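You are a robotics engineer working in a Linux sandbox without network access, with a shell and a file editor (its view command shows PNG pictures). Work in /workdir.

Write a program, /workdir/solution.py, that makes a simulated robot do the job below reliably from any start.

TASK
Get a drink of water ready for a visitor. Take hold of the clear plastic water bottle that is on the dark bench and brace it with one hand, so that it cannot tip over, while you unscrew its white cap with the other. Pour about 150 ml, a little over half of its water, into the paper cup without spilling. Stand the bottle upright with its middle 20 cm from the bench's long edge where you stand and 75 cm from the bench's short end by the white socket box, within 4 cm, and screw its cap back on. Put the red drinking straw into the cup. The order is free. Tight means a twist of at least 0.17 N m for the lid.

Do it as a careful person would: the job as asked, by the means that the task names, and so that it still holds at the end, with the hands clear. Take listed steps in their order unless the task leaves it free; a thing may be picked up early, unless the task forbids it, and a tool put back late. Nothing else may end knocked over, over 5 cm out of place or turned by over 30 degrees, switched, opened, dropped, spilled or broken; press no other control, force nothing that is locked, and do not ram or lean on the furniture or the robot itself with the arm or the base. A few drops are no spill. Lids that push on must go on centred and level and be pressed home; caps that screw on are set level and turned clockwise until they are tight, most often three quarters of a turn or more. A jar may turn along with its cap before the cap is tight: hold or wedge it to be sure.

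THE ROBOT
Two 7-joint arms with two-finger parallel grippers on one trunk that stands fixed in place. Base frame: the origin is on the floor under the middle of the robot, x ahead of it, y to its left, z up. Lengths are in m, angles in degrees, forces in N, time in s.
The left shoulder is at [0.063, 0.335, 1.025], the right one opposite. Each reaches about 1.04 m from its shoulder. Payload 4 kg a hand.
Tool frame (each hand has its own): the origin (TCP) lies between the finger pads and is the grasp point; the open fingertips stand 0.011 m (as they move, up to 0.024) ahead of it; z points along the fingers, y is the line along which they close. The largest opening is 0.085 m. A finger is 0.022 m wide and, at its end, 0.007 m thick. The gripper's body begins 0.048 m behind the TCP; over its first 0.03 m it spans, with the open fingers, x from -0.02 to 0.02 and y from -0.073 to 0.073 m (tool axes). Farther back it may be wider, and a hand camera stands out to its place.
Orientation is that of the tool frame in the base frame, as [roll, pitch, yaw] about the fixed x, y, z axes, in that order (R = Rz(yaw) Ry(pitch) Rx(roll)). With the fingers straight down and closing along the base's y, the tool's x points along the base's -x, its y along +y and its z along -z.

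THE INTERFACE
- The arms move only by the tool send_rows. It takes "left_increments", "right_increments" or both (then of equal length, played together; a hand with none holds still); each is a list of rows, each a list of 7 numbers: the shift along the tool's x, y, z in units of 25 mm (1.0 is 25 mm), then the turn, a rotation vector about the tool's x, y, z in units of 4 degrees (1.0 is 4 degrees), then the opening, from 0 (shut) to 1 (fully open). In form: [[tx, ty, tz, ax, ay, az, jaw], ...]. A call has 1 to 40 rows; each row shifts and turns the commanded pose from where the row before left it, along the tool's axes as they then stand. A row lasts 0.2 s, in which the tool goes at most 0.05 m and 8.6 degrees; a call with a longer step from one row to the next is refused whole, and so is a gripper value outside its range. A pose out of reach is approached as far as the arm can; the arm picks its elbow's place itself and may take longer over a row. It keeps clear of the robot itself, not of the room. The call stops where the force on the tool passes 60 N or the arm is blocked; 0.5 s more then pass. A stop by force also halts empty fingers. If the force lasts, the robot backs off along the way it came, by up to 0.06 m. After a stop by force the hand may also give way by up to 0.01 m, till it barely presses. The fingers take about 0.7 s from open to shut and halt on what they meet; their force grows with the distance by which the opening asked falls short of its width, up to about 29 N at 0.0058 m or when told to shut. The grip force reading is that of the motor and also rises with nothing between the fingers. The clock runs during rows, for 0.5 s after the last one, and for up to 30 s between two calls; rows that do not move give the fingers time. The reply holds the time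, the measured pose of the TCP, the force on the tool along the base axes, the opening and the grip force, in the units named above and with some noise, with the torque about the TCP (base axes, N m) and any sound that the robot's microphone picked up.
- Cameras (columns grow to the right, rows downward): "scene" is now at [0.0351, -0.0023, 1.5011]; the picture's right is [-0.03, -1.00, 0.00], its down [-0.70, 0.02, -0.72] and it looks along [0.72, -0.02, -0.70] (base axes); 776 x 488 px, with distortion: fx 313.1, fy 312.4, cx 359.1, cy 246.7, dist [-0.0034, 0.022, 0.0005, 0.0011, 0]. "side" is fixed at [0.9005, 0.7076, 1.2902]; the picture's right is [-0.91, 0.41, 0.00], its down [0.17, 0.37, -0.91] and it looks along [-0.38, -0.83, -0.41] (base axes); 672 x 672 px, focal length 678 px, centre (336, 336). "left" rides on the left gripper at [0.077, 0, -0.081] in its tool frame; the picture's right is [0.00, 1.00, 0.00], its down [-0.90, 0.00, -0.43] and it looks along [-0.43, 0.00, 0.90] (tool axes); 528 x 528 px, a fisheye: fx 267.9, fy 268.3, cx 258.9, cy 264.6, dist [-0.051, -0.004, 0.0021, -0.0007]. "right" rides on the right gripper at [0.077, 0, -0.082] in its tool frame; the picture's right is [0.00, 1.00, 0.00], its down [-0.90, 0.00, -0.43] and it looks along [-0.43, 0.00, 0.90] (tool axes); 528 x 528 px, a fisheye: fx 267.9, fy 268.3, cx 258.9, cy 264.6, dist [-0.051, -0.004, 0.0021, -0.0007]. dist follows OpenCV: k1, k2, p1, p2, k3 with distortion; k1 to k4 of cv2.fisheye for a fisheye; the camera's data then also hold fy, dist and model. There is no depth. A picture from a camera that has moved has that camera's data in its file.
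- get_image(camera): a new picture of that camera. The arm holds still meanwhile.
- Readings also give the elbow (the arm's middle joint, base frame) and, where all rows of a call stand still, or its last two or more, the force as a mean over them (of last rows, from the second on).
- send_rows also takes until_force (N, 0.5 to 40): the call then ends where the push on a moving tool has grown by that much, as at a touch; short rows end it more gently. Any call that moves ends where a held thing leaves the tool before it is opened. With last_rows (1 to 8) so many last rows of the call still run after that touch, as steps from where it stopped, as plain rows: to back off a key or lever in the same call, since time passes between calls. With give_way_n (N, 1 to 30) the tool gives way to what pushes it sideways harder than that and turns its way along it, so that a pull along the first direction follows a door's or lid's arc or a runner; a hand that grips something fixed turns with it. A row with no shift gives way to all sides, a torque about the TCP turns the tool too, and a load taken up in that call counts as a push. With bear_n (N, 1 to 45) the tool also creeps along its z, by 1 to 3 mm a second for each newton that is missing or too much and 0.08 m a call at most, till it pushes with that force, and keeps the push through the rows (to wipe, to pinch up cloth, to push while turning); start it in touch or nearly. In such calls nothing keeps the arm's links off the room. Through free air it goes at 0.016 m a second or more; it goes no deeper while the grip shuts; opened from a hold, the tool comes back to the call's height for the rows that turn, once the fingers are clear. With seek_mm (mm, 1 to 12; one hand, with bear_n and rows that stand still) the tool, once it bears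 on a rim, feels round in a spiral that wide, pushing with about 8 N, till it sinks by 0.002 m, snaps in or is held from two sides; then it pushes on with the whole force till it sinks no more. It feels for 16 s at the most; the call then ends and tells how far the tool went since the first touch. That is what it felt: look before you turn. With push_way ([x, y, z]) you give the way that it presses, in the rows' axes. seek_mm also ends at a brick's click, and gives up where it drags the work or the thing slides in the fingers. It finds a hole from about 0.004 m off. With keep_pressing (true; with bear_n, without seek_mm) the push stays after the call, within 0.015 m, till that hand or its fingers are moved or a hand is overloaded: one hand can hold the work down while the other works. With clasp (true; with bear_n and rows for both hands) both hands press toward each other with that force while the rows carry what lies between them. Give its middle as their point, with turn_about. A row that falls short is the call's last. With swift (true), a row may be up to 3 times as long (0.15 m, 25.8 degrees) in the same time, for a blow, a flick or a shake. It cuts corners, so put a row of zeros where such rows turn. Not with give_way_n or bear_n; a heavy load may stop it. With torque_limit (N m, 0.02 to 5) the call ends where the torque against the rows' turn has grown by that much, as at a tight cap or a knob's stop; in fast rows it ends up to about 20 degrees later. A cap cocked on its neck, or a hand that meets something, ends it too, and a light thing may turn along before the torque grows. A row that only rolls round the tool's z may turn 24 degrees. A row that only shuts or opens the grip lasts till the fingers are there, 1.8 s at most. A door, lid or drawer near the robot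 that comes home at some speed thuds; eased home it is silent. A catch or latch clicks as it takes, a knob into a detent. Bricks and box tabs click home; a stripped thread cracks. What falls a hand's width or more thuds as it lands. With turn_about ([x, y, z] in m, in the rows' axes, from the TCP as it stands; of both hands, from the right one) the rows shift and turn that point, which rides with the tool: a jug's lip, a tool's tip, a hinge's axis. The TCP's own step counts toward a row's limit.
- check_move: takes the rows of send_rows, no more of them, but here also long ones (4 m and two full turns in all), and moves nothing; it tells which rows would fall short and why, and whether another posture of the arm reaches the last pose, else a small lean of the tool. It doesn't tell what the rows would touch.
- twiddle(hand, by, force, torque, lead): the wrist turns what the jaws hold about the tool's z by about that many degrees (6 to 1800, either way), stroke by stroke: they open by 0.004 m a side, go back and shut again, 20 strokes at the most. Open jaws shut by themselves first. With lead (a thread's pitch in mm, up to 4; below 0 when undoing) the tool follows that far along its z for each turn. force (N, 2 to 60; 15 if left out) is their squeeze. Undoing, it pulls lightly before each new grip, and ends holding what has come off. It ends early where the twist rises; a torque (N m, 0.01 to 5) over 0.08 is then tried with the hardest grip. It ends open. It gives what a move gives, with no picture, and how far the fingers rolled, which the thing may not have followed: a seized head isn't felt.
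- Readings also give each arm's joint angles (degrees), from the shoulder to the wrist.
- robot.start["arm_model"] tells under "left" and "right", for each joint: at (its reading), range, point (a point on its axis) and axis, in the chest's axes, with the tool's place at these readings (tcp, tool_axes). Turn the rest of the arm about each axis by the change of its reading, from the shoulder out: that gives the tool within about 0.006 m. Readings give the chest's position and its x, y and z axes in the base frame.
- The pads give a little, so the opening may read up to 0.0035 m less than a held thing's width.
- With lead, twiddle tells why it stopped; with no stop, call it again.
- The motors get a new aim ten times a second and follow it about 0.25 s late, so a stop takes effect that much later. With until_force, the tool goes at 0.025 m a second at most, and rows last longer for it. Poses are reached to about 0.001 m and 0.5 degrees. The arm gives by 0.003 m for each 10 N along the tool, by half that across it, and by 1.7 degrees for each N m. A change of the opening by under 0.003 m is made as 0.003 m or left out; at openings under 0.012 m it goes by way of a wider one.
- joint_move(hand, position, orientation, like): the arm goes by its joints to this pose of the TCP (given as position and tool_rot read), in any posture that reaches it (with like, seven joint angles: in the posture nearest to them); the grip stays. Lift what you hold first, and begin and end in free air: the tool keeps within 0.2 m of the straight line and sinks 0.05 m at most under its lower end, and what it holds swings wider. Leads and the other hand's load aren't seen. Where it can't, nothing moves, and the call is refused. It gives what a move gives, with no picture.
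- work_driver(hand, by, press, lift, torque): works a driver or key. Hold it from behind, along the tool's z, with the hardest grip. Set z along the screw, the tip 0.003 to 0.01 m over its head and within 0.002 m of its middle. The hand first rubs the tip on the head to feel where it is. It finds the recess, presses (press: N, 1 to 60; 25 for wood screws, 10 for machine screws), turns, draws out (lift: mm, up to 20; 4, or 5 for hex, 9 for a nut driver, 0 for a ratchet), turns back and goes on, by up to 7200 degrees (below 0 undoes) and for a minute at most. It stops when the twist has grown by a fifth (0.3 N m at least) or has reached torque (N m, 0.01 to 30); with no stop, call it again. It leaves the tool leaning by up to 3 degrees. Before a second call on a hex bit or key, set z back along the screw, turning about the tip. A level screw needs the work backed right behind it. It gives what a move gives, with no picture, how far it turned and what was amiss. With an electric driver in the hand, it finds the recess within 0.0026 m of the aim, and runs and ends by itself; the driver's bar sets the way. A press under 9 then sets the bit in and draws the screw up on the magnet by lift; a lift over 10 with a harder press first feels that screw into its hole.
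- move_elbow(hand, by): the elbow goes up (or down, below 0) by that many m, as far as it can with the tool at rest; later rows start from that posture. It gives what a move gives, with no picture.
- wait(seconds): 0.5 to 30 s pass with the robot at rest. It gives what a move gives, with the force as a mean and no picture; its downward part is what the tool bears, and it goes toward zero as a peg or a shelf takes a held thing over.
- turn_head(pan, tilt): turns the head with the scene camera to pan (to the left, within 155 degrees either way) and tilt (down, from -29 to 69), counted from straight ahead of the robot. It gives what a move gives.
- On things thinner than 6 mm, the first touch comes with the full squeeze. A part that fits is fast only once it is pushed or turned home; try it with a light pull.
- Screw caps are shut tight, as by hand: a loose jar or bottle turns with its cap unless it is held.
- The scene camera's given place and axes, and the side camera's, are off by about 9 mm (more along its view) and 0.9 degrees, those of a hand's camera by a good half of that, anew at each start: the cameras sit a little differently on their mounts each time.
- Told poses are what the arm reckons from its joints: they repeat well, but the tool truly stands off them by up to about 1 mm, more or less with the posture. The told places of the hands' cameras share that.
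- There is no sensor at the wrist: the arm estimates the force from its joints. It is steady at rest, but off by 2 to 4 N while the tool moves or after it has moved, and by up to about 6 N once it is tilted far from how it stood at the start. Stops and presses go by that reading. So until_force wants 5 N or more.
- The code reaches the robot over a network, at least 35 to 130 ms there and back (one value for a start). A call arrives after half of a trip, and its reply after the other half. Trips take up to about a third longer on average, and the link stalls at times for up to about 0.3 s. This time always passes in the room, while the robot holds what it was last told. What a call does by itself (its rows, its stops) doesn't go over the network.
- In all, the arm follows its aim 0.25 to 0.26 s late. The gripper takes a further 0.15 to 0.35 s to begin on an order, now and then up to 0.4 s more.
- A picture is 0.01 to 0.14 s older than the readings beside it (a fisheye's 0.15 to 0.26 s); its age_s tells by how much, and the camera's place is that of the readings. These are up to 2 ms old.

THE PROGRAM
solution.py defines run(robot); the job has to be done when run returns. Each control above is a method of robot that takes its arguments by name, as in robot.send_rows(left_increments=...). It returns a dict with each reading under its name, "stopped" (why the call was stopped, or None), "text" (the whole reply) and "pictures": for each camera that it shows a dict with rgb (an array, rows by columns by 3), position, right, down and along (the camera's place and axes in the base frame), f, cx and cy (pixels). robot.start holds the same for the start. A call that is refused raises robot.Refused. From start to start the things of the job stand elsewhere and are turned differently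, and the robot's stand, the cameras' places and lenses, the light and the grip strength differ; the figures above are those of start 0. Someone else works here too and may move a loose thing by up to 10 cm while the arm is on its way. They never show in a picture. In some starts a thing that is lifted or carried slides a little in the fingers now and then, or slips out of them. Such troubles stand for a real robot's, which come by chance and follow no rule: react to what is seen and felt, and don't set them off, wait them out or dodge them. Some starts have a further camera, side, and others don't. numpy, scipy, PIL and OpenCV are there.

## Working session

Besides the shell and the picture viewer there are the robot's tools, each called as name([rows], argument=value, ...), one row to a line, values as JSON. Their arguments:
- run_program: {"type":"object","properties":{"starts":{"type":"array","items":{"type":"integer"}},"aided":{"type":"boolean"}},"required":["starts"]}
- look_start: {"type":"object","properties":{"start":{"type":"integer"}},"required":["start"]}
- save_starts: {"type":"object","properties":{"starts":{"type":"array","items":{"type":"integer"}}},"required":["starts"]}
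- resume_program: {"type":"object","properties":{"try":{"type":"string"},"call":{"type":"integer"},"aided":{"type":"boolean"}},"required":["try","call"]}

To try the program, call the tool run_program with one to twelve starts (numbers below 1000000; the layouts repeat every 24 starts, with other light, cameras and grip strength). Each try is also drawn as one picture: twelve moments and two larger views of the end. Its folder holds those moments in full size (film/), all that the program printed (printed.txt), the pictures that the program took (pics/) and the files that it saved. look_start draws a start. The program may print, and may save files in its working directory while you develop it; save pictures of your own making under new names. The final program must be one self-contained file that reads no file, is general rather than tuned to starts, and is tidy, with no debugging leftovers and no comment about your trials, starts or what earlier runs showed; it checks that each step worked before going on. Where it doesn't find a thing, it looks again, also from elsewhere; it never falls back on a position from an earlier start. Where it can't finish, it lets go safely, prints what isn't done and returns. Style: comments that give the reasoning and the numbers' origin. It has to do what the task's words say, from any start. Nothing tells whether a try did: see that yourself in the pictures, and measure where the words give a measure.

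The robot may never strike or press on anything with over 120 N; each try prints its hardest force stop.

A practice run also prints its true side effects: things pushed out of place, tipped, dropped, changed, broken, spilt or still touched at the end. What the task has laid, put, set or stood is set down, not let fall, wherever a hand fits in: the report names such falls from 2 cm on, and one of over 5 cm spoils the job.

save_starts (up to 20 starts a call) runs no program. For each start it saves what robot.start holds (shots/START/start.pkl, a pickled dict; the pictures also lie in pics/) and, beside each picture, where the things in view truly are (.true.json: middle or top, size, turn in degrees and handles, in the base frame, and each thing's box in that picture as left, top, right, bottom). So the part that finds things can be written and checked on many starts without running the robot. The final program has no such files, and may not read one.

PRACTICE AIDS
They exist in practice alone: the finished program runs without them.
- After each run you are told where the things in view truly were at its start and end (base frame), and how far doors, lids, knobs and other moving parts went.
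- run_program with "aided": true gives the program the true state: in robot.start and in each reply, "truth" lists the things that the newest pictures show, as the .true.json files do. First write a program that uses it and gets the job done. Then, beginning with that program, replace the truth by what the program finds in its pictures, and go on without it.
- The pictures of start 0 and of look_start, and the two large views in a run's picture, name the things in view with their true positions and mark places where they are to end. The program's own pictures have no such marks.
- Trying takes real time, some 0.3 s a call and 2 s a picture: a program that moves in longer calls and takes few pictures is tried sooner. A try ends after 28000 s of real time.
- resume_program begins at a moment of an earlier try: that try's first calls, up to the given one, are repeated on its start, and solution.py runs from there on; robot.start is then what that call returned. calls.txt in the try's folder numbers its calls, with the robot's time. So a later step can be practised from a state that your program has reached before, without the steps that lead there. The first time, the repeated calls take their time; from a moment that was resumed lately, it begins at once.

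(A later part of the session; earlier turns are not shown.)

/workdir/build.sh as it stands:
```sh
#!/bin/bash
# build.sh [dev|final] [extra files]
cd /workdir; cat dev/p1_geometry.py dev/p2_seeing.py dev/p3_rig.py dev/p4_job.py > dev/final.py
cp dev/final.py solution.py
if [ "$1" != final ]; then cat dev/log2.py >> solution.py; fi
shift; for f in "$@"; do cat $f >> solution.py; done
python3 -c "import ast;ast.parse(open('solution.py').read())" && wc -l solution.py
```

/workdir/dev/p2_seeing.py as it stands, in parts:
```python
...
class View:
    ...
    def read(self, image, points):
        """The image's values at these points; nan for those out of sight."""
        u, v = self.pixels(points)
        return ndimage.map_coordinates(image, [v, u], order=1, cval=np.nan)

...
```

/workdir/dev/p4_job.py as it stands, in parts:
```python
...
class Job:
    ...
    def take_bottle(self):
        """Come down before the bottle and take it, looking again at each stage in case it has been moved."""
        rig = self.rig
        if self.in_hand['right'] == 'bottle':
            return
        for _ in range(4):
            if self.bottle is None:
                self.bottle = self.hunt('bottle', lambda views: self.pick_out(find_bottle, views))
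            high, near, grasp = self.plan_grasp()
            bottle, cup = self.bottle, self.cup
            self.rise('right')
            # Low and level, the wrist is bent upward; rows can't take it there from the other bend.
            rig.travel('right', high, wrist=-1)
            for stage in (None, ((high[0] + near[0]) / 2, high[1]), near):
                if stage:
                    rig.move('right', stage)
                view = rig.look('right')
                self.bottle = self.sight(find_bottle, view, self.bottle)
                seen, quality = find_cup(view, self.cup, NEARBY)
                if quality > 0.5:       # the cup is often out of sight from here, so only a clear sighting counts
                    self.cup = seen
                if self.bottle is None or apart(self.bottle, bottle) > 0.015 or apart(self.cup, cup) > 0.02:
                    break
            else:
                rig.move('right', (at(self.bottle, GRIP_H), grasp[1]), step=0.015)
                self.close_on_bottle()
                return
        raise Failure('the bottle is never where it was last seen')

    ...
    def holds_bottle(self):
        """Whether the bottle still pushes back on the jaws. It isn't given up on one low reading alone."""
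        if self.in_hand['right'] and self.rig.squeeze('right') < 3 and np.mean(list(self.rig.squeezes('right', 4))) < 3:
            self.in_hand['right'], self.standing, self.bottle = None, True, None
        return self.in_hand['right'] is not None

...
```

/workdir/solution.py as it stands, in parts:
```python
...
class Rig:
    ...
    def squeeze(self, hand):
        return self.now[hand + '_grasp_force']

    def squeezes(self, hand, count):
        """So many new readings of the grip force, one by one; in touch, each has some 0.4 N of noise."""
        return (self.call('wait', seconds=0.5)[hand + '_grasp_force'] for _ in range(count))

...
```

```bash
cd /workdir; python3 - <<'EOF'
s=open('dev/p4_job.py').read()
s=s.replace("""        if self.in_hand['right'] and self.rig.squeeze('right') < 3 and np.mean(list(self.rig.squeezes('right', 4))) < 3:
""","""        rig = self.rig
        if self.in_hand['right'] and rig.squeeze('right') < 3 and np.mean(list(rig.squeezes('right', 4))) < 3:
""")
open('dev/p4_job.py','w').write(s)
EOF
./build.sh final; awk 'length>120' solution.py; python3 -m pyflakes solution.py 2>&1 | head; cat dev/p1_geometry.py dev/p2_seeing.py
```

```text
1369 solution.py
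python3.13: No module named pyflakes
"""Get a drink of water ready: open the bottle, pour, close it, stand it in its place, put the straw in the cup.

The right hand handles the bottle, always level and from the side. The left hand works the cap from above,
at a spot near the bench's edge that both arms can reach, keeps it while the right hand pours, and then
takes the straw. Things are found with the two hand cameras, by fitting their known shapes to the pictures.
The amount poured is read off the water line in the cup.

Lengths are in m, angles in degrees. A pose is (position of the TCP, rotation matrix) in the base frame;
a height is counted from the bench top.
"""
import itertools

import cv2
import numpy as np
from scipy import ndimage
from scipy.spatial.transform import Rotation

# What the task asks for.
POUR_ML = 150
FROM_EDGE, FROM_END = 0.20, 0.75

# Measured sizes of the bench and the things on it. Pairs are (height, radius).
BENCH_Z = 0.79
FREE_DEPTH = 0.22                  # the front strip of the bench; the exhibits stand behind it
BOTTLE_H, BOTTLE_R = 0.201, 0.032
BOTTLE_PROFILE = np.array([(0, 0.032), (0.128, 0.032), (0.15, 0.025), (0.18, 0.0145), (0.188, 0.0165), (0.201, 0.0135)])
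LABEL_FOOT, LABEL_TOP, NECK_RING = (0.112, 0.0325), (0.153, 0.024), (0.188, 0.0138)
CAP_TOP, CAP_H, CAP_R = 0.204, 0.012, 0.016
CUP_H, CUP_R, CUP_FLOOR = 0.112, 0.045, 0.0075
CUP_LIP, LIP_R = (0.1102, 0.0442), 0.0018       # the middle of the rolled lip, and the roll's own radius
SLEEVE_TOP, STRIPE_TOP = (0.088, 0.0415), (0.065, 0.039)
STRAW_L, STRAW_R = 0.225, 0.0035

# The robot, from its arm model.
SHOULDER = {'left': np.array([0.06, 0.33, 1.025]), 'right': np.array([0.06, -0.33, 1.025])}
UPPER_ARM, FOREARM, HAND = 0.4208, 0.3143, 0.3093
FULL_OPEN = 0.085
FINGERTIP = np.array([0.011, 0.0, 0.0235])     # its corner on the camera's side, with the jaws nearly shut

# The bottle is held on its straight part, just under the label. Its wall is soft: this opening
# squeezes it with about 10 N, three times its weight, where shut jaws would crush it.
GRIP_H, HOLD = 0.095, 0.053

UP = np.array([0.0, 0.0, 1.0])


class Failure(Exception):
    """A step did not work out."""


# ---------------------------------------------------------------------------------------------- geometry

def unit(v):
    v = np.asarray(v, float)
    return v / np.linalg.norm(v, axis=-1, keepdims=True)


def turn(axis, degrees):
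    return Rotation.from_rotvec(unit(axis) * np.radians(degrees)).as_matrix()


def heading(yaw):
    return np.array([np.cos(np.radians(yaw)), np.sin(np.radians(yaw)), 0.0])


def bearing(v):
    return float(np.degrees(np.arctan2(v[1], v[0])))


def at(place, height):
    """The point (or points) at a height over a place on the bench."""
    place = np.asarray(place, float)
    return np.stack(np.broadcast_arrays(place[..., 0], place[..., 1], BENCH_Z + height), -1)


def apart(a, b):
    """The level distance between two places."""
    return float(np.hypot(a[0] - b[0], a[1] - b[1]))


def aim(yaw, dip=0.0):
    """The tool pointing toward yaw and dipped below the level, with its camera on top."""
    level = np.column_stack([UP, np.cross(heading(yaw), UP), heading(yaw)])
    return level @ turn([0, 1, 0], -dip)


def radial(hand, place):
    """The bearing of a place from a shoulder; a hand that points this way has its wrist straightest."""
    return bearing(at(place, 0) - SHOULDER[hand])


def fill_in(way, step=0.02, angle=5.0):
    """The poses of a way, with more put in between so that no step is longer than given."""
    poses = [way[0]]
    for (p, R), (q, S) in zip(way, way[1:]):
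        w = Rotation.from_matrix(R.T @ S).as_rotvec()
        n = int(np.ceil(max(np.linalg.norm(q - p) / step, np.degrees(np.linalg.norm(w)) / angle, 1)))
        poses += [(p + (q - p) * k / n, R @ Rotation.from_rotvec(w * k / n).as_matrix()) for k in range(1, n + 1)]
    return poses


def posture(hand, pose, wrist=0):
    """Joint angles for a pose with the elbow at its highest, that elbow's place, and the reach to spare.

    The wrist can take any pose bent one way or the other; wrist=-1 asks for it bent upward.
    The reach to spare counts 1 degree short of a joint's limit as 2 mm.
    """
    p, R = pose
    to_wrist = p - HAND * R[:, 2] - SHOULDER[hand]
    span = np.linalg.norm(to_wrist)
    d = np.clip(span, 0.15, UPPER_ARM + FOREARM - 1e-6)
    bend = np.degrees(np.arccos((d * d - UPPER_ARM ** 2 - FOREARM ** 2) / (2 * UPPER_ARM * FOREARM)))
    lift = np.degrees(np.arccos(to_wrist[2] / span)
                      - np.arccos((d * d + UPPER_ARM ** 2 - FOREARM ** 2) / (2 * UPPER_ARM * d)))
    swing = bearing(to_wrist)
    plane = turn(UP, swing)
    left_over = (plane @ turn([0, 1, 0], lift + bend)).T @ R @ np.diag([-1.0, -1.0, 1.0])
    z = left_over[:, 2]
    roll = np.degrees(np.arctan(z[1] / (z[0] or 1e-9)))
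    if wrist * (z @ heading(roll)) < 0:
        roll -= 180 * np.sign(roll)
    pitch = np.degrees(np.arctan2(z @ heading(roll), z[2]))
    spin = bearing(((turn(UP, roll) @ turn([0, 1, 0], pitch)).T @ left_over)[:, 0])
    side = 1 if hand == 'left' else -1
    joints = [-side * swing, lift, 0.0, bend, side * roll, pitch, side * spin]
    elbow = SHOULDER[hand] + UPPER_ARM * (plane @ turn([0, 1, 0], lift))[:, 2]
    spare = min(UPPER_ARM + FOREARM - 0.003 - span, 0.002 * min(143 - bend, 116 - abs(pitch), 170 - abs(spin)))
    return [float(j) for j in joints], elbow, spare


def slack(hand, way):
    return min(posture(hand, pose)[2] for pose in way)


def hand_balls(width):
    """Balls (x, y, z, radius in the tool frame) that cover fingers, knuckles, body, wrist and camera."""
    y = width / 2 + 0.005
    balls = [(0, s * y, z, 0.012) for s in (-1, 1) for z in (0.008, -0.012)]
    balls += [(0, s * (y + 0.052) / 2, -0.032, 0.018) for s in (-1, 1)]
    balls += [(0, s * 0.052, z, 0.022) for s in (-1, 1) for z in (-0.055, -0.08)]
    balls += [(0, 0, z, 0.042) for z in (-0.09, -0.115, -0.14)]
    balls += [(0, 0, z, 0.049) for z in np.arange(-0.17, -0.33, -0.025)]
    balls += [(0.088, 0, -0.087, 0.024), (-0.042, 0, -0.095, 0.028)]
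    balls += [(0.065, s * 0.028, -0.148, 0.026) for s in (-1, 1)]
    return np.array(balls)


def bottle_balls():
    """Balls that cover the bottle in the hand."""
    return np.array([(h - GRIP_H, 0, 0, np.interp(h, *BOTTLE_PROFILE.T)) for h in np.arange(0.012, BOTTLE_H, 0.012)])


def clearance(way, balls, posts):
    """The least gap along a way between the tool's balls and upright cylinders (place, radius, height)."""
    centres = np.concatenate([p + balls[:, :3] @ R.T for p, R in way])
    radii = np.tile(balls[:, 3], len(way))
    gaps = []
    for place, radius, height in posts:
        out = np.maximum(np.linalg.norm(centres[:, :2] - place[:2], axis=1) - radius, 0)
        over = np.maximum(centres[:, 2] - BENCH_Z - height, 0)
        gaps.append((np.hypot(out, over) - radii).min())
    return min(gaps)


# ------------------------------------------------------------------------------------------------ seeing
#
# A thing is found by trying places for it and asking how well the picture shows the edges that it would
# have there. Each edge's contrast goes through tanh, scaled to that edge's usual size, so a score runs
# from about 0 (nothing there) to 1 whatever the light, and no single bright spot can carry it.

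class View:
    """A picture of a hand's fisheye camera, read by points in space."""

    def __init__(self, picture, tool, offset=np.zeros(3), balance=np.ones(3)):
        self.tool = tool
        self.axes = np.array([picture['right'], picture['down'], picture['along']])
        self.origin = np.array(picture['position']) + tool[1] @ offset
        self.lens = picture['f'], picture['fy'], picture['cx'], picture['cy'], np.array(picture['dist'])
        self.rgb = np.asarray(picture['rgb'], np.float32) * np.float32(balance)
        red, green, blue = np.moveaxis(cv2.GaussianBlur(self.rgb, (0, 0), 0.7), -1, 0)
        level = (red + green + blue) / 3 + 25      # the 25 keeps the grain in dark parts from counting
        self.light = np.log(level)
        self.blue = (blue - red) / level
        self.red = (red - green) / level

    def pixels(self, points):
        fx, fy, cx, cy, k = self.lens
        x, y, z = np.moveaxis((points - self.origin) @ self.axes.T, -1, 0)
        aside = np.hypot(x, y) + 1e-12
        angle = np.arctan2(aside, z)
        bent = angle * np.polyval([*k[::-1], 1], angle * angle) / aside
        outside = angle > np.radians(61)           # the lens's round picture ends here
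        return np.where(outside, -9, cx + fx * bent * x), np.where(outside, -9, cy + fy * bent * y)

    def read(self, image, points):
        """The image's values at these points; nan for those out of sight."""
        u, v = self.pixels(points)
        return ndimage.map_coordinates(image, [v, u], order=1, cval=np.nan)

    def step(self, image, points, way):
        """How much the image rises across these points, from a way before them to a way after."""
        return np.nan_to_num(self.read(image, points + way) - self.read(image, points - way))

    def from_tool(self, points):
        return self.tool[0] + points @ self.tool[1].T

    def arc(self, feet, axis, height, radius, angles):
        """Points on a circle round an axis, for each of several feet; angle 0 faces the camera.

        With them come the outward direction and the one square to the circle as the camera sees it,
        which leads up on the near side and inward on the far side.
        """
        middle = (feet + height * axis)[:, None]
        side = unit(np.cross(axis, self.origin - middle))
        angles = np.radians(angles)[:, None]
        outward = np.cos(angles) * np.cross(side, axis) + np.sin(angles) * side
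        points = middle + radius * outward
        return points, outward, unit(np.cross(self.origin - points, np.cross(axis, outward)))


def search(score, centre, span, steps, rounds):
    """The best point and its score on a grid round centre, refined round by round."""
    centre, span = np.array(centre, float), np.array(span, float)
    steps = np.broadcast_to(steps, centre.shape)
    for _ in range(rounds):
        axes = [np.linspace(c - s, c + s, n) for c, s, n in zip(centre, span, steps)]
        grid = np.stack(np.meshgrid(*axes, indexing='ij'), -1).reshape(-1, len(centre))
        values = np.nan_to_num(score(grid), nan=-1)
        centre = grid[np.argmax(values)]
        span, steps = 2 * span / (steps - 1), np.full(len(centre), 7)
    return centre, values.max()


def calibrate(picture, tool):
    """How far the camera stands off its told place, the gains that undo its colour cast, and the score.

    Each fingertip has a light grey strip on the camera's side, at a known place while the jaws are
    fully open. Fitting the two brings the camera's error of some 5 mm down to about 1 mm near the hand.
    """
    view = View(picture, tool)
    x, ys, zs = 0.0084, (0.045, 0.0505), (-0.0265, 0.0087)
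    along, across = np.linspace(*zs, 12)[1:-1], np.linspace(*ys, 6)[1:-1]
    rim = [(y, z, dy, 0) for y, dy in zip(ys, (1, -1)) for z in along]
    rim += [(y, z, 0, dz) for z, dz in zip(zs, (1, -1)) for y in across]
    points, inward = np.hsplit(np.array([(x, s * y, z, 0, s * dy, dz) for y, z, dy, dz in rim for s in (-1, 1)]), 2)

    def contrast(offsets):
        shifted = view.from_tool(points - offsets[:, None])
        return view.step(view.light, shifted, 0.0008 * inward @ tool[1].T).mean(axis=1)

    offset, quality = search(contrast, np.zeros(3), [0.021, 0.018, 0.027], (29, 25, 23), 4)
    middle = view.from_tool(np.array([(x, s * np.mean(ys), z) for s in (-1, 1) for z in along]) - offset)
    colour = np.array([view.read(view.rgb[..., c], middle).mean() for c in range(3)])
    return offset, colour.mean() / colour, quality


def find_border(view, centre, inward, length):
    """Where a border of the bench runs, within 0.2 m of centre: a thin bright trim with blue carpet beyond."""
    run = np.linspace(-0.5, 0.5, 40)[:, None]

    def score(tried):
        shift, skew = tried.T[..., None, None]
        points = at(centre, 0) + length * run * np.cross(UP, inward) + (shift + length * skew * run) * inward
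        inside, outside = (view.read(view.light, points + s * 0.007 * inward) for s in (1, -1))
        trim = np.nan_to_num(view.read(view.light, points) - np.maximum(inside, outside - 0.4))
        carpet = np.maximum(view.step(view.blue, points, -0.012 * inward), 0)
        return (np.tanh(trim / 0.4) + np.tanh(carpet / 0.3)).mean(axis=1) / 2

    (shift, _), quality = search(score, [0, 0], [0.2, 0.05], (135, 9), 3)
    return (at(centre, 0) @ inward + shift) if quality > 0.4 else None


def label_foot(view, feet, axis, reach):
    """The lower edge of the blue band at the label's foot, read a reach either side of it."""
    points, _, up = view.arc(feet, axis, *LABEL_FOOT, np.linspace(-55, 55, 9))
    return np.tanh(view.step(view.blue, points, reach * up) / 0.3).mean(axis=1)


def find_bottle(view, centre, span):
    """The place and score of the bottle, standing. The plastic hardly shows, so this goes by label and cap."""
    def score(places, reach):
        feet = at(places, 0)
        points, _, up = view.arc(feet, UP, *LABEL_TOP, np.linspace(-65, 65, 9))
        top = np.tanh(view.step(view.light, points, -reach * up) / 0.4).mean(axis=1)
        sides = []
        for circle in ((0.117, 0.0325), (0.125, 0.0325), (0.133, 0.0324), (0.140, 0.031)):
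            points = view.arc(feet, UP, *circle, np.array([-75, 75]))[0]
            inward = reach * unit(np.cross(UP, view.origin - points)) * np.array([[1], [-1]])
            lighter, bluer = (view.step(image, points, inward) for image in (view.light, view.blue))
            sides.append(np.tanh(lighter / 0.6 + bluer / 0.4))
        cap = view.read(view.light, view.arc(feet, UP, CAP_TOP - 0.005, 0.6 * CAP_R, np.arange(0, 360, 60))[0])
        neck = view.read(view.light, view.arc(feet, UP, 0.172, 0.02, np.array([-50, 50]))[0])
        white = np.tanh(np.nan_to_num(cap.min(axis=1) - neck.mean(axis=1)) / 0.4)
        return (2 * label_foot(view, feet, UP, reach) + top + np.mean(sides, axis=(0, 2)) + np.maximum(white, 0)) / 5

    place, quality = search(lambda p: score(p, 0.003), centre[:2], span, (np.array(span) / 0.002).astype(int) + 1, 2)
    pixel = np.linalg.norm(at(place, 0.13) - view.origin) / view.lens[0]
    return search(lambda p: score(p, max(1.2 * pixel, 0.001)), place, [0.006, 0.006], 9, 3)[0], quality


def grip_height(view):
    """How high up the bottle the jaws hold it, going by the label's foot, and how blue the band there is."""
    p, up = view.tool[0], view.tool[1][:, 0]
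    height = search(lambda h: label_foot(view, p - h * up, up, 0.001), [GRIP_H + 0.01], [0.025], 51, 2)[0][0]
    band = view.arc(p[None], up, LABEL_FOOT[0] + 0.003 - height, LABEL_FOOT[1], np.linspace(-35, 35, 9))[0]
    return height, view.read(view.blue, band).mean()


def cap_score(view, tops, axis, reach):
    """A white disc: the far half of its top edge and the near part of its lower edge."""
    white = view.light - view.blue
    far, _, inward = view.arc(tops, axis, 0, CAP_R, np.arange(90, 271, 10))
    near, _, up = view.arc(tops, axis, -CAP_H, CAP_R, np.arange(-60, 61, 15))
    return (2 * np.tanh(view.step(white, far, reach * inward) / 0.6).mean(axis=1)
            + np.tanh(view.step(white, near, reach * up) / 0.6).mean(axis=1)) / 3


def ring_score(view, tops, axis, reach):
    """The white ring, 3 mm wide, round the bottle's open neck."""
    points, outward, _ = view.arc(tops, axis, 0, NECK_RING[1], np.arange(0, 360, 10))
    ring = view.read(view.light, points)
    beside = [view.read(view.light, points + s * (0.0016 + reach) * outward) for s in (-1, 1)]
    return np.tanh((ring - np.array(beside)) / 0.5).mean(axis=(0, 2))


def find_top(view, score, height, place):
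    """The place and score of the cap or the neck's ring, seen from above."""
    for span, reach in ((0.03, 0.002), (0.003, 0.0008)):
        place, quality = search(lambda p: score(view, at(p, height), UP, reach), place[:2], [span, span], 31, 2)
    return place, quality


def held_cap(view):
    """How far the cap in the fingertips sits off the middle along the tool's x, and its score.

    The jaws centre it in y. Its rounded far edge makes the fit fall 1.8 mm short.
    """
    def score(xz):
        return cap_score(view, view.from_tool(np.insert(xz, 1, 0, axis=1)), -view.tool[1][:, 2], 0.0008)

    (aside, _), quality = search(score, [0, 0.008], [0.014, 0.014], 29, 3)
    return aside + 0.0018, quality


def find_cap(view, centre, span):
    """The place and score of the cap lying on the bench, either way up: a white spot, dark all round."""
    def score(places):
        circles = (view.arc(at(places, 0), UP, CAP_H / 2, r * CAP_R, np.arange(0, 360, 20))[0] for r in (0.7, 1.7))
        spot, round_it = (view.read(view.light - np.abs(view.blue), circle) for circle in circles)
        return np.tanh(spot.min(axis=1) - round_it.max(axis=1))

    return search(score, centre[:2], span, (np.array(span) / 0.002).astype(int) + 1, 2)


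def upside_down(view, cap):
    """Whether the cap on the bench shows its hollow, whose shade is darker than the 3 mm rim round it."""
    circles = (view.arc(at(cap, 0)[None], UP, CAP_H, CAP_R - r, np.arange(0, 360, 10))[0] for r in (0.0018, 0.005))
    rim, inside = (view.read(view.light, circle).mean() for circle in circles)
    return rim - inside > 0.08


def far_lip(view, feet, reach):
    points, _, inward = view.arc(feet, UP, *CUP_LIP, np.arange(70, 291, 10))
    return np.tanh(view.step(view.light, points - LIP_R * inward, reach * inward) / 0.4).mean(axis=1)


def find_cup(view, centre, span):
    """The place and score of the cup: a white mouth with a round lip, over a brown sleeve with a dark stripe."""
    def score(places):
        feet = at(places, 0)
        points, _, up = view.arc(feet, UP, *SLEEVE_TOP, np.linspace(-70, 70, 9))
        sleeve = np.tanh(view.step(view.blue, points, 0.003 * up) / 0.25).mean(axis=1)
        points, _, up = view.arc(feet, UP, *STRIPE_TOP, np.linspace(-60, 60, 9))
        stripe = np.tanh(view.step(view.light - view.blue, points, 0.003 * up) / 0.6).mean(axis=1)
        mouth = view.arc(feet, UP, CUP_H, 0.028, np.arange(0, 360, 45))[0]
        white = view.read(view.light - np.abs(view.blue) - np.median(view.light), mouth)
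        white = np.tanh(np.nan_to_num(white) / 0.5).mean(axis=1)
        return np.maximum(white, 0) * (2 * far_lip(view, feet, 0.003) + 2 * sleeve + stripe) / 5

    return search(score, centre[:2], span, (np.array(span) / 0.002).astype(int) + 1, 3)


def fit_lip(view, place):
    """The cup's foot, with its height free, fitted to the lip from close by; and the score.

    The free height takes up what is left of the camera's error, so that the water line is then
    measured against the cup itself. Up to a third of the lip can be out of sight; that isn't held against it.
    """
    def score(feet):
        points, _, inward = view.arc(feet, UP, *CUP_LIP, np.arange(-50, 51, 10))
        near = np.tanh(view.step(view.light, points + LIP_R * inward, -0.001 * inward) / 0.3).mean(axis=1)
        return (2 * far_lip(view, feet, 0.001) + near) / 3

    foot, quality = search(score, at(place, 0), [0.009] * 3, 13, 3)
    lip = view.arc(foot[None], UP, CUP_H, CUP_R + 0.002, np.arange(0, 360, 10))[0]
    return foot, quality / max(np.isfinite(view.read(view.light, lip)).mean(), 0.5)


def water_in_cup(view, foot, most):
    """The ml of water in the cup, up to most; None if no water line shows.

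    The line is sought on the far inner wall, which is darker and bluer below it. That wall is a cone
    of 0.030 m radius at the foot, widening by 0.107 m per m.
    """
    heights = np.arange(0.010, 0.085, 0.0005)
    radii, floor = 0.030 + 0.107 * heights, 0.030 + 0.107 * CUP_FLOOR
    ml = 1e6 * np.pi / 3 * (floor ** 2 + floor * radii + radii ** 2) * (heights - CUP_FLOOR)
    wall = np.array([view.arc(foot[None], UP, h, r, np.linspace(130, 230, 21))[0][0]
                     for h, r, v in zip(heights, radii, ml) if v <= most])
    line = np.tanh(view.step(view.light, wall, 0.0015 * UP) / 0.25 - view.step(view.blue, wall, 0.0015 * UP) / 0.12)
    line = ndimage.uniform_filter1d(line, 5, axis=1)
    return float(np.median(ml[line.argmax(axis=0)])) if np.median(line.max(axis=0)) > 0.4 else None


def find_straw(view, centre, plane, span, least):
    """The two ends of the longest thin red streak in a plane, if it is at least that long, or else None."""
    a, b = (np.arange(-s, s, 0.002) for s in span)
    grid = centre + a[:, None, None] * plane[0] + b[None, :, None] * plane[1]
    red = np.nan_to_num(view.read(view.red, grid))
    labels, _ = ndimage.label(red > 0.3, np.ones((3, 3)))
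    ends = None
    for k, box in enumerate(ndimage.find_objects(labels), 1):
        inside = labels[box] == k
        points, redness = grid[box][inside], red[box][inside]
        points = points[redness > 0.55 * np.percentile(redness, 90)]    # the blurred fringe is left out
        if len(points) < 30:
            continue
        middle = points.mean(axis=0)
        axes = np.linalg.svd(points - middle, full_matrices=False)[2]
        along, across = axes[:2] @ (points - middle).T
        if across.std() < 0.005 and least < np.ptp(along) < STRAW_L + 0.04:
            least, ends = np.ptp(along), np.array([middle + along.min() * axes[0], middle + along.max() * axes[0]])
    return ends


def held_straw(view, pose):
    """Tip and direction, in its tool frame, of the straw in a hand at that pose; None if it doesn't show.

    The straw can only turn and slide in the plane of the pads, so one view from the side places it.
    It is traced from the fingertips for as far as it stays redder than both its sides.
    """
    reach = np.arange(0.02, 0.22, 0.002)

    def lines(tried):
        angle, offset = np.radians(tried[:, 0]), tried[:, 1:]
        along = np.stack([-np.cos(angle), 0 * angle, np.sin(angle)], -1)
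        across = np.cross(along, (0, -1, 0))
        return (FINGERTIP + offset * across)[:, None] + reach[:, None] * along[:, None], along, across

    def ridge(tried):
        points, _, across = lines(tried)
        on, *beside = (view.read(view.red, pose[0] + (points + d * across[:, None]) @ pose[1].T)
                       for d in (0, 0.009, -0.009))
        return np.tanh(np.nan_to_num(on - np.maximum(*beside)) / 0.3)

    best, quality = search(lambda tried: ridge(tried)[:, reach < 0.11].mean(axis=1), [45, 0], [50, 0.02], (51, 21), 3)
    points, along, _ = lines(best[None])
    return (points[0, np.argmax(np.cumsum(ridge(best[None])[0] - 0.4))], along[0]) if quality > 0.5 else None
```

```bash
cd /workdir; cp solution.py dev/final_095.py
```

```text
(no output)
```

run_program(starts=[124,125,126,127,128,129,130,131,132,133,134,135])

```text
start 124: the program ran to its end; ended at 379 s after 208 calls; force stops 0; side effects: none; picture: runs/095_start124/film.png
truly, at the start (base frame, m): water bottle middle [0.816, 0.084, 0.89], turned 113.0 degrees; paper cup middle [0.765, -0.273, 0.846], turned -148.0 degrees; demo bench top [0.99, 0.14, 0.79], turned -90.0 degrees; drinking straw middle [0.71, 0.187, 0.793], turned 0.0 degrees
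truly, at the end (base frame, m): water bottle middle [0.805, 0.206, 0.89], turned 109.0 degrees; paper cup middle [0.765, -0.273, 0.846], turned -148.0 degrees; demo bench top [0.99, 0.14, 0.79], turned -90.0 degrees; drinking straw middle [0.741, -0.252, 0.892], turned -119.0 degrees; lid middle [0.805, 0.206, 0.988], turned 23.0 degrees; small checkered flag middle [0.934, -0.477, 0.937], turned 90.0 degrees; flag cloth middle [0.976, -0.458, 0.968], its own corners [[0.935, -0.473, 0.949], [1.009, -0.435, 0.889], [1.016, -0.523, 0.94], [0.938, -0.47, 1.05]], 37% lying open
truly, parts that move: button slides from 0 (shut) to 2 (open) mm: -0 at the start, -0 to -0 on the way, -0 at the end; kitchen scale tare button slides from 0 (shut) to 2 (open) mm: -0 at the start, -0 to -0 on the way, -0 at the end; turntable plate turns from 0 (shut) to 360 (open) degrees: 0 at the start, 0 to 0 on the way, 0 at the end
The drink is ready.

start 125: the program ran to its end; ended at 368 s after 206 calls; force stops 0; side effects: none; picture: runs/095_start125/film.png
truly, at the start (base frame, m): water bottle middle [0.745, -0.005, 0.89], turned 124.0 degrees; paper cup middle [0.661, -0.302, 0.846], turned 152.0 degrees; demo bench top [0.99, 0.14, 0.79], turned -90.0 degrees; drinking straw middle [0.71, 0.187, 0.793], turned 0.0 degrees; lid middle [0.745, -0.005, 0.988], turned 124.0 degrees
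truly, at the end (base frame, m): water bottle middle [0.804, 0.2, 0.89], turned 138.0 degrees; paper cup middle [0.661, -0.302, 0.846], turned 152.0 degrees; demo bench top [0.99, 0.14, 0.79], turned -90.0 degrees; drinking straw middle [0.642, -0.277, 0.892], turned -150.0 degrees; lid middle [0.804, 0.2, 0.988], turned 47.0 degrees
truly, parts that move: button slides from 0 (shut) to 2 (open) mm: -0 at the start, -0 to -0 on the way, -0 at the end; turntable plate turns from 0 (shut) to 360 (open) degrees: 0 at the start, 0 to 0 on the way, 0 at the end; kitchen scale tare button slides from 0 (shut) to 2 (open) mm: -0 at the start, -0 to -0 on the way, -0 at the end
The drink is ready.

start 126: the program ran to its end; ended at 369 s after 213 calls; force stops 0; side effects: none; picture: runs/095_start126/film.png
truly, at the start (base frame, m): water bottle middle [0.835, -0.051, 0.89], turned 26.0 degrees; paper cup middle [0.886, -0.216, 0.846], turned -136.0 degrees; demo bench top [1.04, 0.09, 0.79], turned -90.0 degrees; drinking straw middle [0.76, 0.137, 0.793], turned 0.0 degrees
truly, at the end (base frame, m): water bottle middle [0.863, 0.142, 0.89], turned 44.0 degrees; paper cup middle [0.886, -0.216, 0.846], turned -136.0 degrees; demo bench top [1.04, 0.09, 0.79], turned -90.0 degrees; drinking straw middle [0.859, -0.199, 0.892], turned -120.0 degrees; small checkered flag middle [0.984, -0.527, 0.937], turned 90.0 degrees; flag cloth middle [1.026, -0.509, 0.968], its own corners [[0.985, -0.523, 0.949], [1.059, -0.485, 0.889], [1.066, -0.573, 0.94], [0.988, -0.52, 1.05]], 37% lying open; sponge middle [0.96, -0.37, 0.806]; flag desk stand middle [0.98, -0.53, 0.806], turned -90.0 degrees; lid middle [0.863, 0.142, 0.988], turned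 -55.0 degrees
truly, parts that move: kitchen scale tare button slides from 0 (shut) to 2 (open) mm: -0 at the start, -0 to -0 on the way, -0 at the end; turntable plate turns from 0 (shut) to 360 (open) degrees: 0 at the start, 0 to 0 on the way, 0 at the end; button slides from 0 (shut) to 2 (open) mm: -0 at the start, -0 to -0 on the way, -0 at the end
The drink is ready.

start 127: the program ran to its end; ended at 426 s after 231 calls; force stops 0; side effects: none; picture: runs/095_start127/film.png
truly, at the start (base frame, m): water bottle middle [0.928, -0.161, 0.89], turned -47.0 degrees; paper cup middle [0.891, -0.303, 0.846], turned 3.0 degrees; demo bench top [1.04, 0.04, 0.79], turned -90.0 degrees; drinking straw middle [0.76, 0.087, 0.793], turned 0.0 degrees
truly, at the end (base frame, m): water bottle middle [0.861, 0.1, 0.89], turned -18.0 degrees; paper cup middle [0.891, -0.303, 0.846], turned 3.0 degrees; demo bench top [1.04, 0.04, 0.79], turned -90.0 degrees; drinking straw middle [0.864, -0.287, 0.892], turned -127.0 degrees; small checkered flag middle [0.984, -0.577, 0.937], turned 90.0 degrees; flag cloth middle [1.026, -0.558, 0.968], its own corners [[0.985, -0.573, 0.949], [1.06, -0.535, 0.889], [1.067, -0.623, 0.94], [0.988, -0.57, 1.05]], 37% lying open; sponge middle [0.96, -0.42, 0.806]; flag desk stand middle [0.98, -0.58, 0.806], turned -90.0 degrees
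truly, parts that move: button slides from 0 (shut) to 2 (open) mm: -0 at the start, -0 to -0 on the way, -0 at the end; kitchen scale tare button slides from 0 (shut) to 2 (open) mm: -0 at the start, -0 to -0 on the way, -0 at the end; turntable plate turns from 0 (shut) to 360 (open) degrees: 0 at the start, 0 to 0 on the way, 0 at the end
While pouring the water: the bottle has slid in the fingers.
The drink is ready.

start 128: the program ran to its end; ended at 398 s after 237 calls; force stops 0; side effects: none; picture: runs/095_start128/film.png
truly, at the start (base frame, m): water bottle middle [0.637, 0.039, 0.89], turned 71.0 degrees; paper cup middle [0.693, -0.074, 0.846], turned 175.0 degrees; demo bench top [0.99, 0.09, 0.79], turned -90.0 degrees; drinking straw middle [0.71, 0.137, 0.793], turned 0.0 degrees; lid middle [0.637, 0.039, 0.988], turned 71.0 degrees
truly, at the end (base frame, m): water bottle middle [0.814, 0.153, 0.89], turned 108.0 degrees; paper cup middle [0.693, -0.074, 0.846], turned 175.0 degrees; demo bench top [0.99, 0.09, 0.79], turned -90.0 degrees; drinking straw middle [0.687, -0.105, 0.892], turned -105.0 degrees; lid middle [0.814, 0.153, 0.989], turned 19.0 degrees
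truly, parts that move: kitchen scale tare button slides from 0 (shut) to 2 (open) mm: -0 at the start, -0 to -0 on the way, -0 at the end
The drink is ready.

start 129: the program ran to its end; ended at 366 s after 200 calls; force stops 0; side effects: none; picture: runs/095_start129/film.png
truly, at the start (base frame, m): water bottle middle [0.684, 0.033, 0.89], turned 89.0 degrees; paper cup middle [0.902, -0.117, 0.846], turned -163.0 degrees; demo bench top [1.04, 0.14, 0.79], turned -90.0 degrees; drinking straw middle [0.76, 0.187, 0.793], turned 0.0 degrees; lid middle [0.684, 0.033, 0.988], turned 89.0 degrees
truly, at the end (base frame, m): water bottle middle [0.857, 0.199, 0.89], turned 108.0 degrees; paper cup middle [0.902, -0.117, 0.846], turned -163.0 degrees; demo bench top [1.04, 0.14, 0.79], turned -90.0 degrees; drinking straw middle [0.873, -0.106, 0.892], turned -110.0 degrees; small checkered flag middle [0.984, -0.477, 0.937], turned 90.0 degrees; flag cloth middle [1.026, -0.459, 0.968], its own corners [[0.985, -0.473, 0.949], [1.059, -0.435, 0.889], [1.066, -0.523, 0.94], [0.988, -0.47, 1.05]], 37% lying open; sponge middle [0.96, -0.32, 0.806]; flag desk stand middle [0.98, -0.48, 0.806], turned -90.0 degrees; lid middle [0.857, 0.199, 0.989], turned 16.0 degrees
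truly, parts that move: kitchen scale tare button slides from 0 (shut) to 2 (open) mm: -0 at the start, -0 to -0 on the way, -0 at the end; button slides from 0 (shut) to 2 (open) mm: -0 at the start, -0 to -0 on the way, -0 at the end; turntable plate turns from 0 (shut) to 360 (open) degrees: 0 at the start, 0 to 0 on the way, 0 at the end
The drink is ready.

start 130: the program ran to its end; ended at 637 s after 410 calls; force stops 0; side effects: none; picture: runs/095_start130/film.png
truly, at the start (base frame, m): water bottle middle [0.724, -0.061, 0.89], turned 72.0 degrees; paper cup middle [0.793, -0.354, 0.846], turned -104.0 degrees; demo bench top [1.04, 0.09, 0.79], turned -90.0 degrees; drinking straw middle [0.76, 0.137, 0.793], turned 0.0 degrees; lid middle [0.724, -0.061, 0.988], turned 72.0 degrees
truly, at the end (base frame, m): water bottle middle [0.864, 0.147, 0.89], turned 104.0 degrees; paper cup middle [0.793, -0.354, 0.846], turned -104.0 degrees; demo bench top [1.04, 0.09, 0.79], turned -90.0 degrees; drinking straw middle [0.773, -0.329, 0.892], turned -131.0 degrees; small checkered flag middle [0.984, -0.527, 0.937], turned 90.0 degrees; lid middle [0.864, 0.147, 0.988], turned 152.0 degrees
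truly, parts that move: kitchen scale tare button slides from 0 (shut) to 2 (open) mm: -0 at the start, -0 to -0 on the way, -0 at the end; button slides from 0 (shut) to 2 (open) mm: -0 at the start, -0 to -0 on the way, -0 at the end; turntable plate turns from 0 (shut) to 360 (open) degrees: 0 at the start, 0 to 0 on the way, 0 at the end
While opening the bottle: the bottle has slid in the fingers.
While screwing the cap back on: the left hand did not get where it was sent (stopped in row 5 (left hand): the held thing left the tool; the commanded pose is now the measured one).
While screwing the cap back on: the left hand did not get where it was sent (stopped in row 4 (left hand): the held thing left the tool; the commanded pose is now the measured one).
While screwing the cap back on: the left hand did not get where it was sent (stopped in row 2 (left hand): the held thing left the tool; the commanded pose is now the measured one).
While screwing the cap back on: the left hand did not get where it was sent (stopped in row 6 (left hand): the held thing left the tool; the commanded pose is now the measured one).
The drink is ready.

start 131: the program ran to its end; ended at 398 s after 232 calls; force stops 0; side effects: none; picture: runs/095_start131/film.png
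truly, at the start (base frame, m): water bottle middle [0.876, -0.149, 0.89], turned -96.0 degrees; paper cup middle [0.7, -0.326, 0.846], turned -15.0 degrees; demo bench top [0.99, 0.09, 0.79], turned -90.0 degrees; drinking straw middle [0.71, 0.137, 0.793], turned 0.0 degrees
truly, at the end (base frame, m): water bottle middle [0.806, 0.148, 0.89], turned -74.0 degrees; paper cup middle [0.7, -0.326, 0.846], turned -15.0 degrees; demo bench top [0.99, 0.09, 0.79], turned -90.0 degrees; drinking straw middle [0.731, -0.32, 0.892], turned -155.0 degrees; lid middle [0.806, 0.148, 0.988], turned -163.0 degrees
truly, parts that move: button slides from 0 (shut) to 2 (open) mm: -0 at the start, -0 to -0 on the way, -0 at the end; turntable plate turns from 0 (shut) to 360 (open) degrees: 0 at the start, 0 to 0 on the way, 0 at the end; kitchen scale tare button slides from 0 (shut) to 2 (open) mm: -0 at the start, -0 to -0 on the way, -0 at the end
While pouring the water: the right hand did not get where it was sent (out of reach).
While recovering: the right hand did not get where it was sent (out of reach).
The drink is ready.

start 132: the program ran to its end; ended at 514 s after 264 calls; force stops 0; side effects: none; picture: runs/095_start132/film.png
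truly, at the start (base frame, m): water bottle middle [0.874, 0.003, 0.89], turned -79.0 degrees; paper cup middle [0.733, -0.294, 0.846], turned -96.0 degrees; demo bench top [1.04, 0.09, 0.79], turned -90.0 degrees; drinking straw middle [0.76, 0.137, 0.793], turned 0.0 degrees
truly, at the end (base frame, m): water bottle middle [0.862, 0.154, 0.89], turned 14.0 degrees; paper cup middle [0.733, -0.294, 0.846], turned -97.0 degrees; demo bench top [1.04, 0.09, 0.79], turned -90.0 degrees; drinking straw middle [0.712, -0.27, 0.892], turned -145.0 degrees; lid middle [0.862, 0.154, 0.988], turned -36.0 degrees
truly, parts that move: button slides from 0 (shut) to 2 (open) mm: -0 at the start, -0 to -0 on the way, -0 at the end; turntable plate turns from 0 (shut) to 360 (open) degrees: 0 at the start, 0 to 0 on the way, 0 at the end; kitchen scale tare button slides from 0 (shut) to 2 (open) mm: -0 at the start, -0 to -0 on the way, -0 at the end
While opening the bottle: the cap has not come off.
While opening the bottle: the cap has not come off.
The drink is ready.

start 133: the program ran to its end; ended at 358 s after 198 calls; force stops 0; side effects: none; picture: runs/095_start133/film.png
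truly, at the start (base frame, m): water bottle middle [0.842, 0.097, 0.89], turned -46.0 degrees; paper cup middle [0.792, -0.215, 0.846], turned -170.0 degrees; demo bench top [1.04, 0.09, 0.79], turned -90.0 degrees; drinking straw middle [0.76, 0.137, 0.793], turned 0.0 degrees
truly, at the end (base frame, m): water bottle middle [0.86, 0.148, 0.89], turned -48.0 degrees; paper cup middle [0.792, -0.215, 0.846], turned -170.0 degrees; demo bench top [1.04, 0.09, 0.79], turned -90.0 degrees; drinking straw middle [0.795, -0.184, 0.892], turned -142.0 degrees; small checkered flag middle [0.984, -0.527, 0.937], turned 90.0 degrees; flag cloth middle [1.026, -0.509, 0.968], its own corners [[0.985, -0.523, 0.949], [1.059, -0.485, 0.889], [1.066, -0.573, 0.94], [0.988, -0.52, 1.05]], 37% lying open; lid middle [0.86, 0.148, 0.988], turned -137.0 degrees
truly, parts that move: button slides from 0 (shut) to 2 (open) mm: -0 at the start, -0 to -0 on the way, -0 at the end; kitchen scale tare button slides from 0 (shut) to 2 (open) mm: -0 at the start, -0 to -0 on the way, -0 at the end; turntable plate turns from 0 (shut) to 360 (open) degrees: 0 at the start, 0 to 0 on the way, 0 at the end
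The drink is ready.

start 134: the program ran to its end; ended at 362 s after 207 calls; force stops 0; side effects: none; picture: runs/095_start134/film.png
truly, at the start (base frame, m): water bottle middle [0.702, -0.101, 0.89], turned -49.0 degrees; paper cup middle [0.818, -0.266, 0.846], turned 34.0 degrees; demo bench top [1.04, 0.04, 0.79], turned -90.0 degrees; drinking straw middle [0.76, 0.087, 0.793], turned 0.0 degrees; lid middle [0.702, -0.101, 0.988], turned -49.0 degrees
truly, at the end (base frame, m): water bottle middle [0.859, 0.107, 0.89], turned -17.0 degrees; paper cup middle [0.818, -0.266, 0.846], turned 34.0 degrees; demo bench top [1.04, 0.04, 0.79], turned -90.0 degrees; drinking straw middle [0.794, -0.245, 0.892], turned -131.0 degrees; small checkered flag middle [0.984, -0.577, 0.937], turned 90.0 degrees; flag cloth middle [1.026, -0.559, 0.968], its own corners [[0.985, -0.573, 0.949], [1.059, -0.535, 0.889], [1.066, -0.623, 0.94], [0.988, -0.57, 1.05]], 37% lying open
truly, parts that move: button slides from 0 (shut) to 2 (open) mm: -0 at the start, -0 to -0 on the way, -0 at the end; kitchen scale tare button slides from 0 (shut) to 2 (open) mm: -0 at the start, -0 to -0 on the way, -0 at the end; turntable plate turns from 0 (shut) to 360 (open) degrees: 0 at the start, 0 to 0 on the way, 0 at the end
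The drink is ready.

start 135: the program ran to its end; ended at 407 s after 249 calls; force stops 0; side effects: none; picture: runs/095_start135/film.png
truly, at the start (base frame, m): water bottle middle [0.898, -0.117, 0.89], turned 153.0 degrees; paper cup middle [0.663, -0.096, 0.846], turned 3.0 degrees; demo bench top [0.99, 0.09, 0.79], turned -90.0 degrees; drinking straw middle [0.71, 0.137, 0.793], turned 0.0 degrees
truly, at the end (base frame, m): water bottle middle [0.809, 0.149, 0.89], turned 142.0 degrees; paper cup middle [0.663, -0.096, 0.846], turned 3.0 degrees; demo bench top [0.99, 0.09, 0.79], turned -90.0 degrees; drinking straw middle [0.695, -0.094, 0.892], turned -130.0 degrees; lid middle [0.809, 0.149, 0.989], turned 50.0 degrees
truly, parts that move: button slides from 0 (shut) to 2 (open) mm: -0 at the start, -0 to -0 on the way, -0 at the end; turntable plate turns from 0 (shut) to 360 (open) degrees: 0 at the start, 0 to 0 on the way, 0 at the end; kitchen scale tare button slides from 0 (shut) to 2 (open) mm: -0 at the start, -0 to -0 on the way, -0 at the end
The drink is ready.
```

```bash
cd /workdir; cat summ.py | head -40; ls runs/095_start132 runs/095_start132/film; ls runs/095_start132/pics | wc -l; cat runs/095_start132/printed.txt; cat mont.py
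```

```text
import json,pickle,glob,os,sys
for s in range(40):
    th={}
    for f in glob.glob(f'shots/{s}/pics/*.true.json'):
        for t in json.load(open(f))['things']: th[t['name']]=t
    d=pickle.load(open(f'shots/{s}/start.pkl','rb'))
    b,c,be,st=[th.get(k,{}) for k in ['water bottle','paper cup','demo bench','drinking straw']]
    print(s,'B',b.get('centre'),b.get('size'),'C',c.get('centre'),c.get('size'),'S',st.get('centre'),st.get('yaw'),st.get('size'),'T',be.get('top'),be.get('size'),be.get('yaw'),'side' in d['pictures'],[k for k in th if k not in ['water bottle','paper cup','demo bench','drinking straw']])
for s in range(40):
    d=pickle.load(open(f'shots/{s}/start.pkl','rb'))
    print(s,d['left_position'],d['left_tool_rot'],d['right_position'],d['right_tool_rot'],d['chest position'],d['head pan, tilt'],[(k,p['rgb'].shape[:2],p['f']) for k,p in d['pictures'].items()], d['pictures']['scene']['position'])
runs/095_start132:
calls.txt
film
film.png
pics
printed.txt
solution.py

runs/095_start132/film:
00_0s.png
01_27s.png
02_43s.png
03_62s.png
04_80s.png
05_148s.png
06_219s.png
07_263s.png
08_310s.png
09_371s.png
10_457s.png
11_514s.png
130
While opening the bottle: the cap has not come off.
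While opening the bottle: the cap has not come off.
The drink is ready.
import sys,cv2,numpy as np
def montage(ims,cols,scale=1.0,labels=None):
    ims=[cv2.resize(i,None,fx=scale,fy=scale,interpolation=cv2.INTER_AREA if scale<1 else cv2.INTER_CUBIC) for i in ims]
    h=max(i.shape[0] for i in ims); w=max(i.shape[1] for i in ims)
    rows=(len(ims)+cols-1)//cols
    M=np.zeros((rows*h,cols*w,3),np.uint8)
    for k,i in enumerate(ims):
        r,c=divmod(k,cols); M[r*h:r*h+i.shape[0],c*w:c*w+i.shape[1]]=i
        if labels: cv2.putText(M,str(labels[k]),(c*w+4,r*h+18),0,0.6,(0,255,255),2)
    return M
if __name__=='__main__':
    out=sys.argv[1]; cols=int(sys.argv[2]); sc=float(sys.argv[3]); fs=sys.argv[4:]
    cv2.imwrite(out,montage([cv2.imread(f) for f in fs],cols,sc,[f.split('/')[-3][-8:]+'/'+f.split('/')[-1][:-4] if f.count('/')>1 else f for f in fs]))
```

View /workdir/runs/095_start132/film.png

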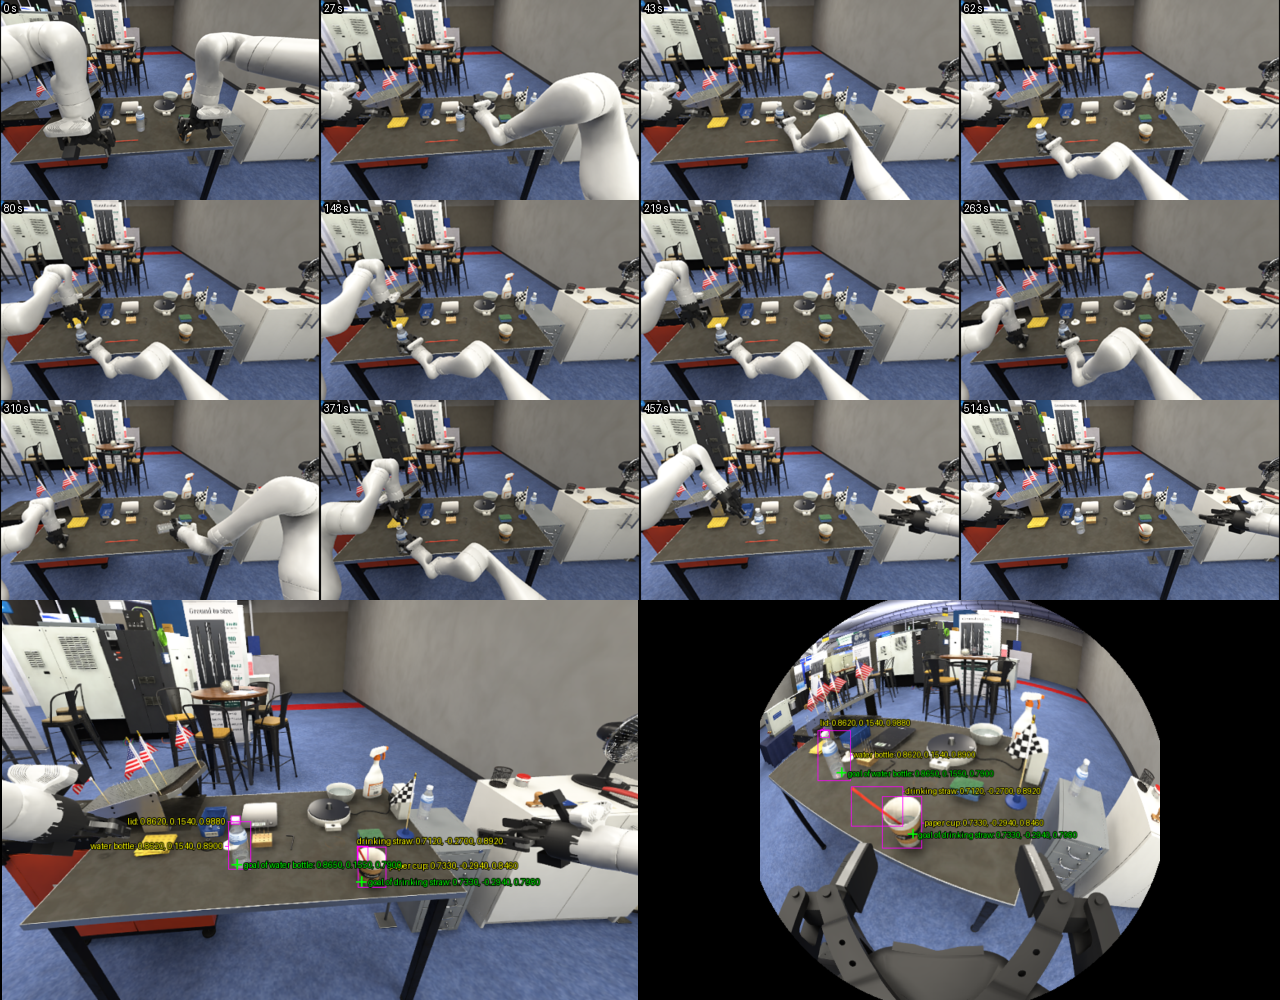

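```bash
cd /workdir; grep -n -B2 -A1 twiddle runs/095_start132/calls.txt; cat dev/lab.py | head -30; ls runs/095_start132/pics | tr '\n' ' ' | sed 's/[0-9]*_[a-z]*.json //g'
```

```text
48-48 78.8 s send_rows
49-49 80.2 s send_rows
50:50 132.6 s twiddle
51-51 133.6 s send_rows
--
69-69 159.2 s send_rows
70-70 160.6 s send_rows
71:71 196.1 s twiddle
72-72 197.2 s send_rows
--
102-102 237.1 s send_rows
103-103 238.5 s send_rows
104:104 248.6 s twiddle
105-105 249.8 s send_rows
--
194-194 379.7 s send_rows
195-195 382.5 s send_rows
196:196 412.2 s twiddle
197-197 413.6 s send_rows
import sys,time,itertools; sys.path.insert(0,'/workdir/dev')
from ds import *
exec(open('/workdir/dev/final.py').read())
np.set_printoptions(precision=4, suppress=True, linewidth=200)
def tool(s,h=None):
    h=h or s['cam']; n=s['now']
    return np.array(n[h+'_position']),Rotation.from_euler('xyz',n[h+'_tool_rot'],degrees=True).as_matrix()
def T(s,name): return np.array(s['truth'][name]['centre'])
def draw(im,view,pts,col=(255,0,0),sc=1,r=0):
    u,v=view.pixels(np.asarray(pts).reshape(-1,3))
    for a,b in zip(u,v):
        if a>=0: cv2.circle(im,(int(round((a+0.5)*sc-0.5)),int(round((b+0.5)*sc-0.5))),r,col,-1)
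def starts():
    out=[]
    for k in range(40):
        st=pickle.load(open('/workdir/shots/%d/start.pkl'%k,'rb'))
        for cam in ('left','right'):
            out.append((k,cam,st['pictures'][cam],(np.array(st[cam+'_position']),Rotation.from_euler('xyz',st[cam+'_tool_rot'],degrees=True).as_matrix()),st[cam+'_grip_width']))
    return out
import os
_CF='/workdir/dev/cal.pkl'
CAL=pickle.load(open(_CF,'rb')) if os.path.exists(_CF) else {}
def views(spec,tags=None,cam=None):
    A=load(spec); out=[]; new=False
    for s in A:
        if s['tag'].endswith('survey') and not s['tag'].startswith('straw') and s['cam']!='scene' and (s['run'],s['cam']) not in CAL:
            CAL[s['run'],s['cam']]=calibrate(pic(s),tool(s)); new=True
    if new: pickle.dump(CAL,open(_CF,'wb'))
    for s in A:
        if s['cam']=='scene' or (cam and s['cam']!=cam): continue
000_left.png 000_right.png 000_scene.png 000_side.png 006_left.png 008_right.png 012_right.png 015_right.png 019_right.png 022_right.png 027_right.png 032_right.png 036_right.png 039_right.png 044_right.png 049_right.png 054_left.png 058_left.png 071_right.png 075_right.png 080_left.png 083_left.png 095_right.png 100_right.png 104_right.png 108_right.png 113_right.png 117_left.png 121_left.png 128_right.png 137_right.png 140_right.png 143_right.png 145_right.png 149_right.png 151_right.png 156_right.png 159_right.png 163_right.png 166_right.png 169_right.png 172_right.png 176_right.png 179_right.png 182_right.png 186_right.png 192_right.png 195_right.png 198_right.png 201_right.png 206_right.png 210_right.png 214_left.png 218_left.png 230_left.png 233_left.png 237_right.png 240_right.png 247_right.png 249_left.png 252_right.png 257_left.png 260_left.png 287_right.png 296_right.png 
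```

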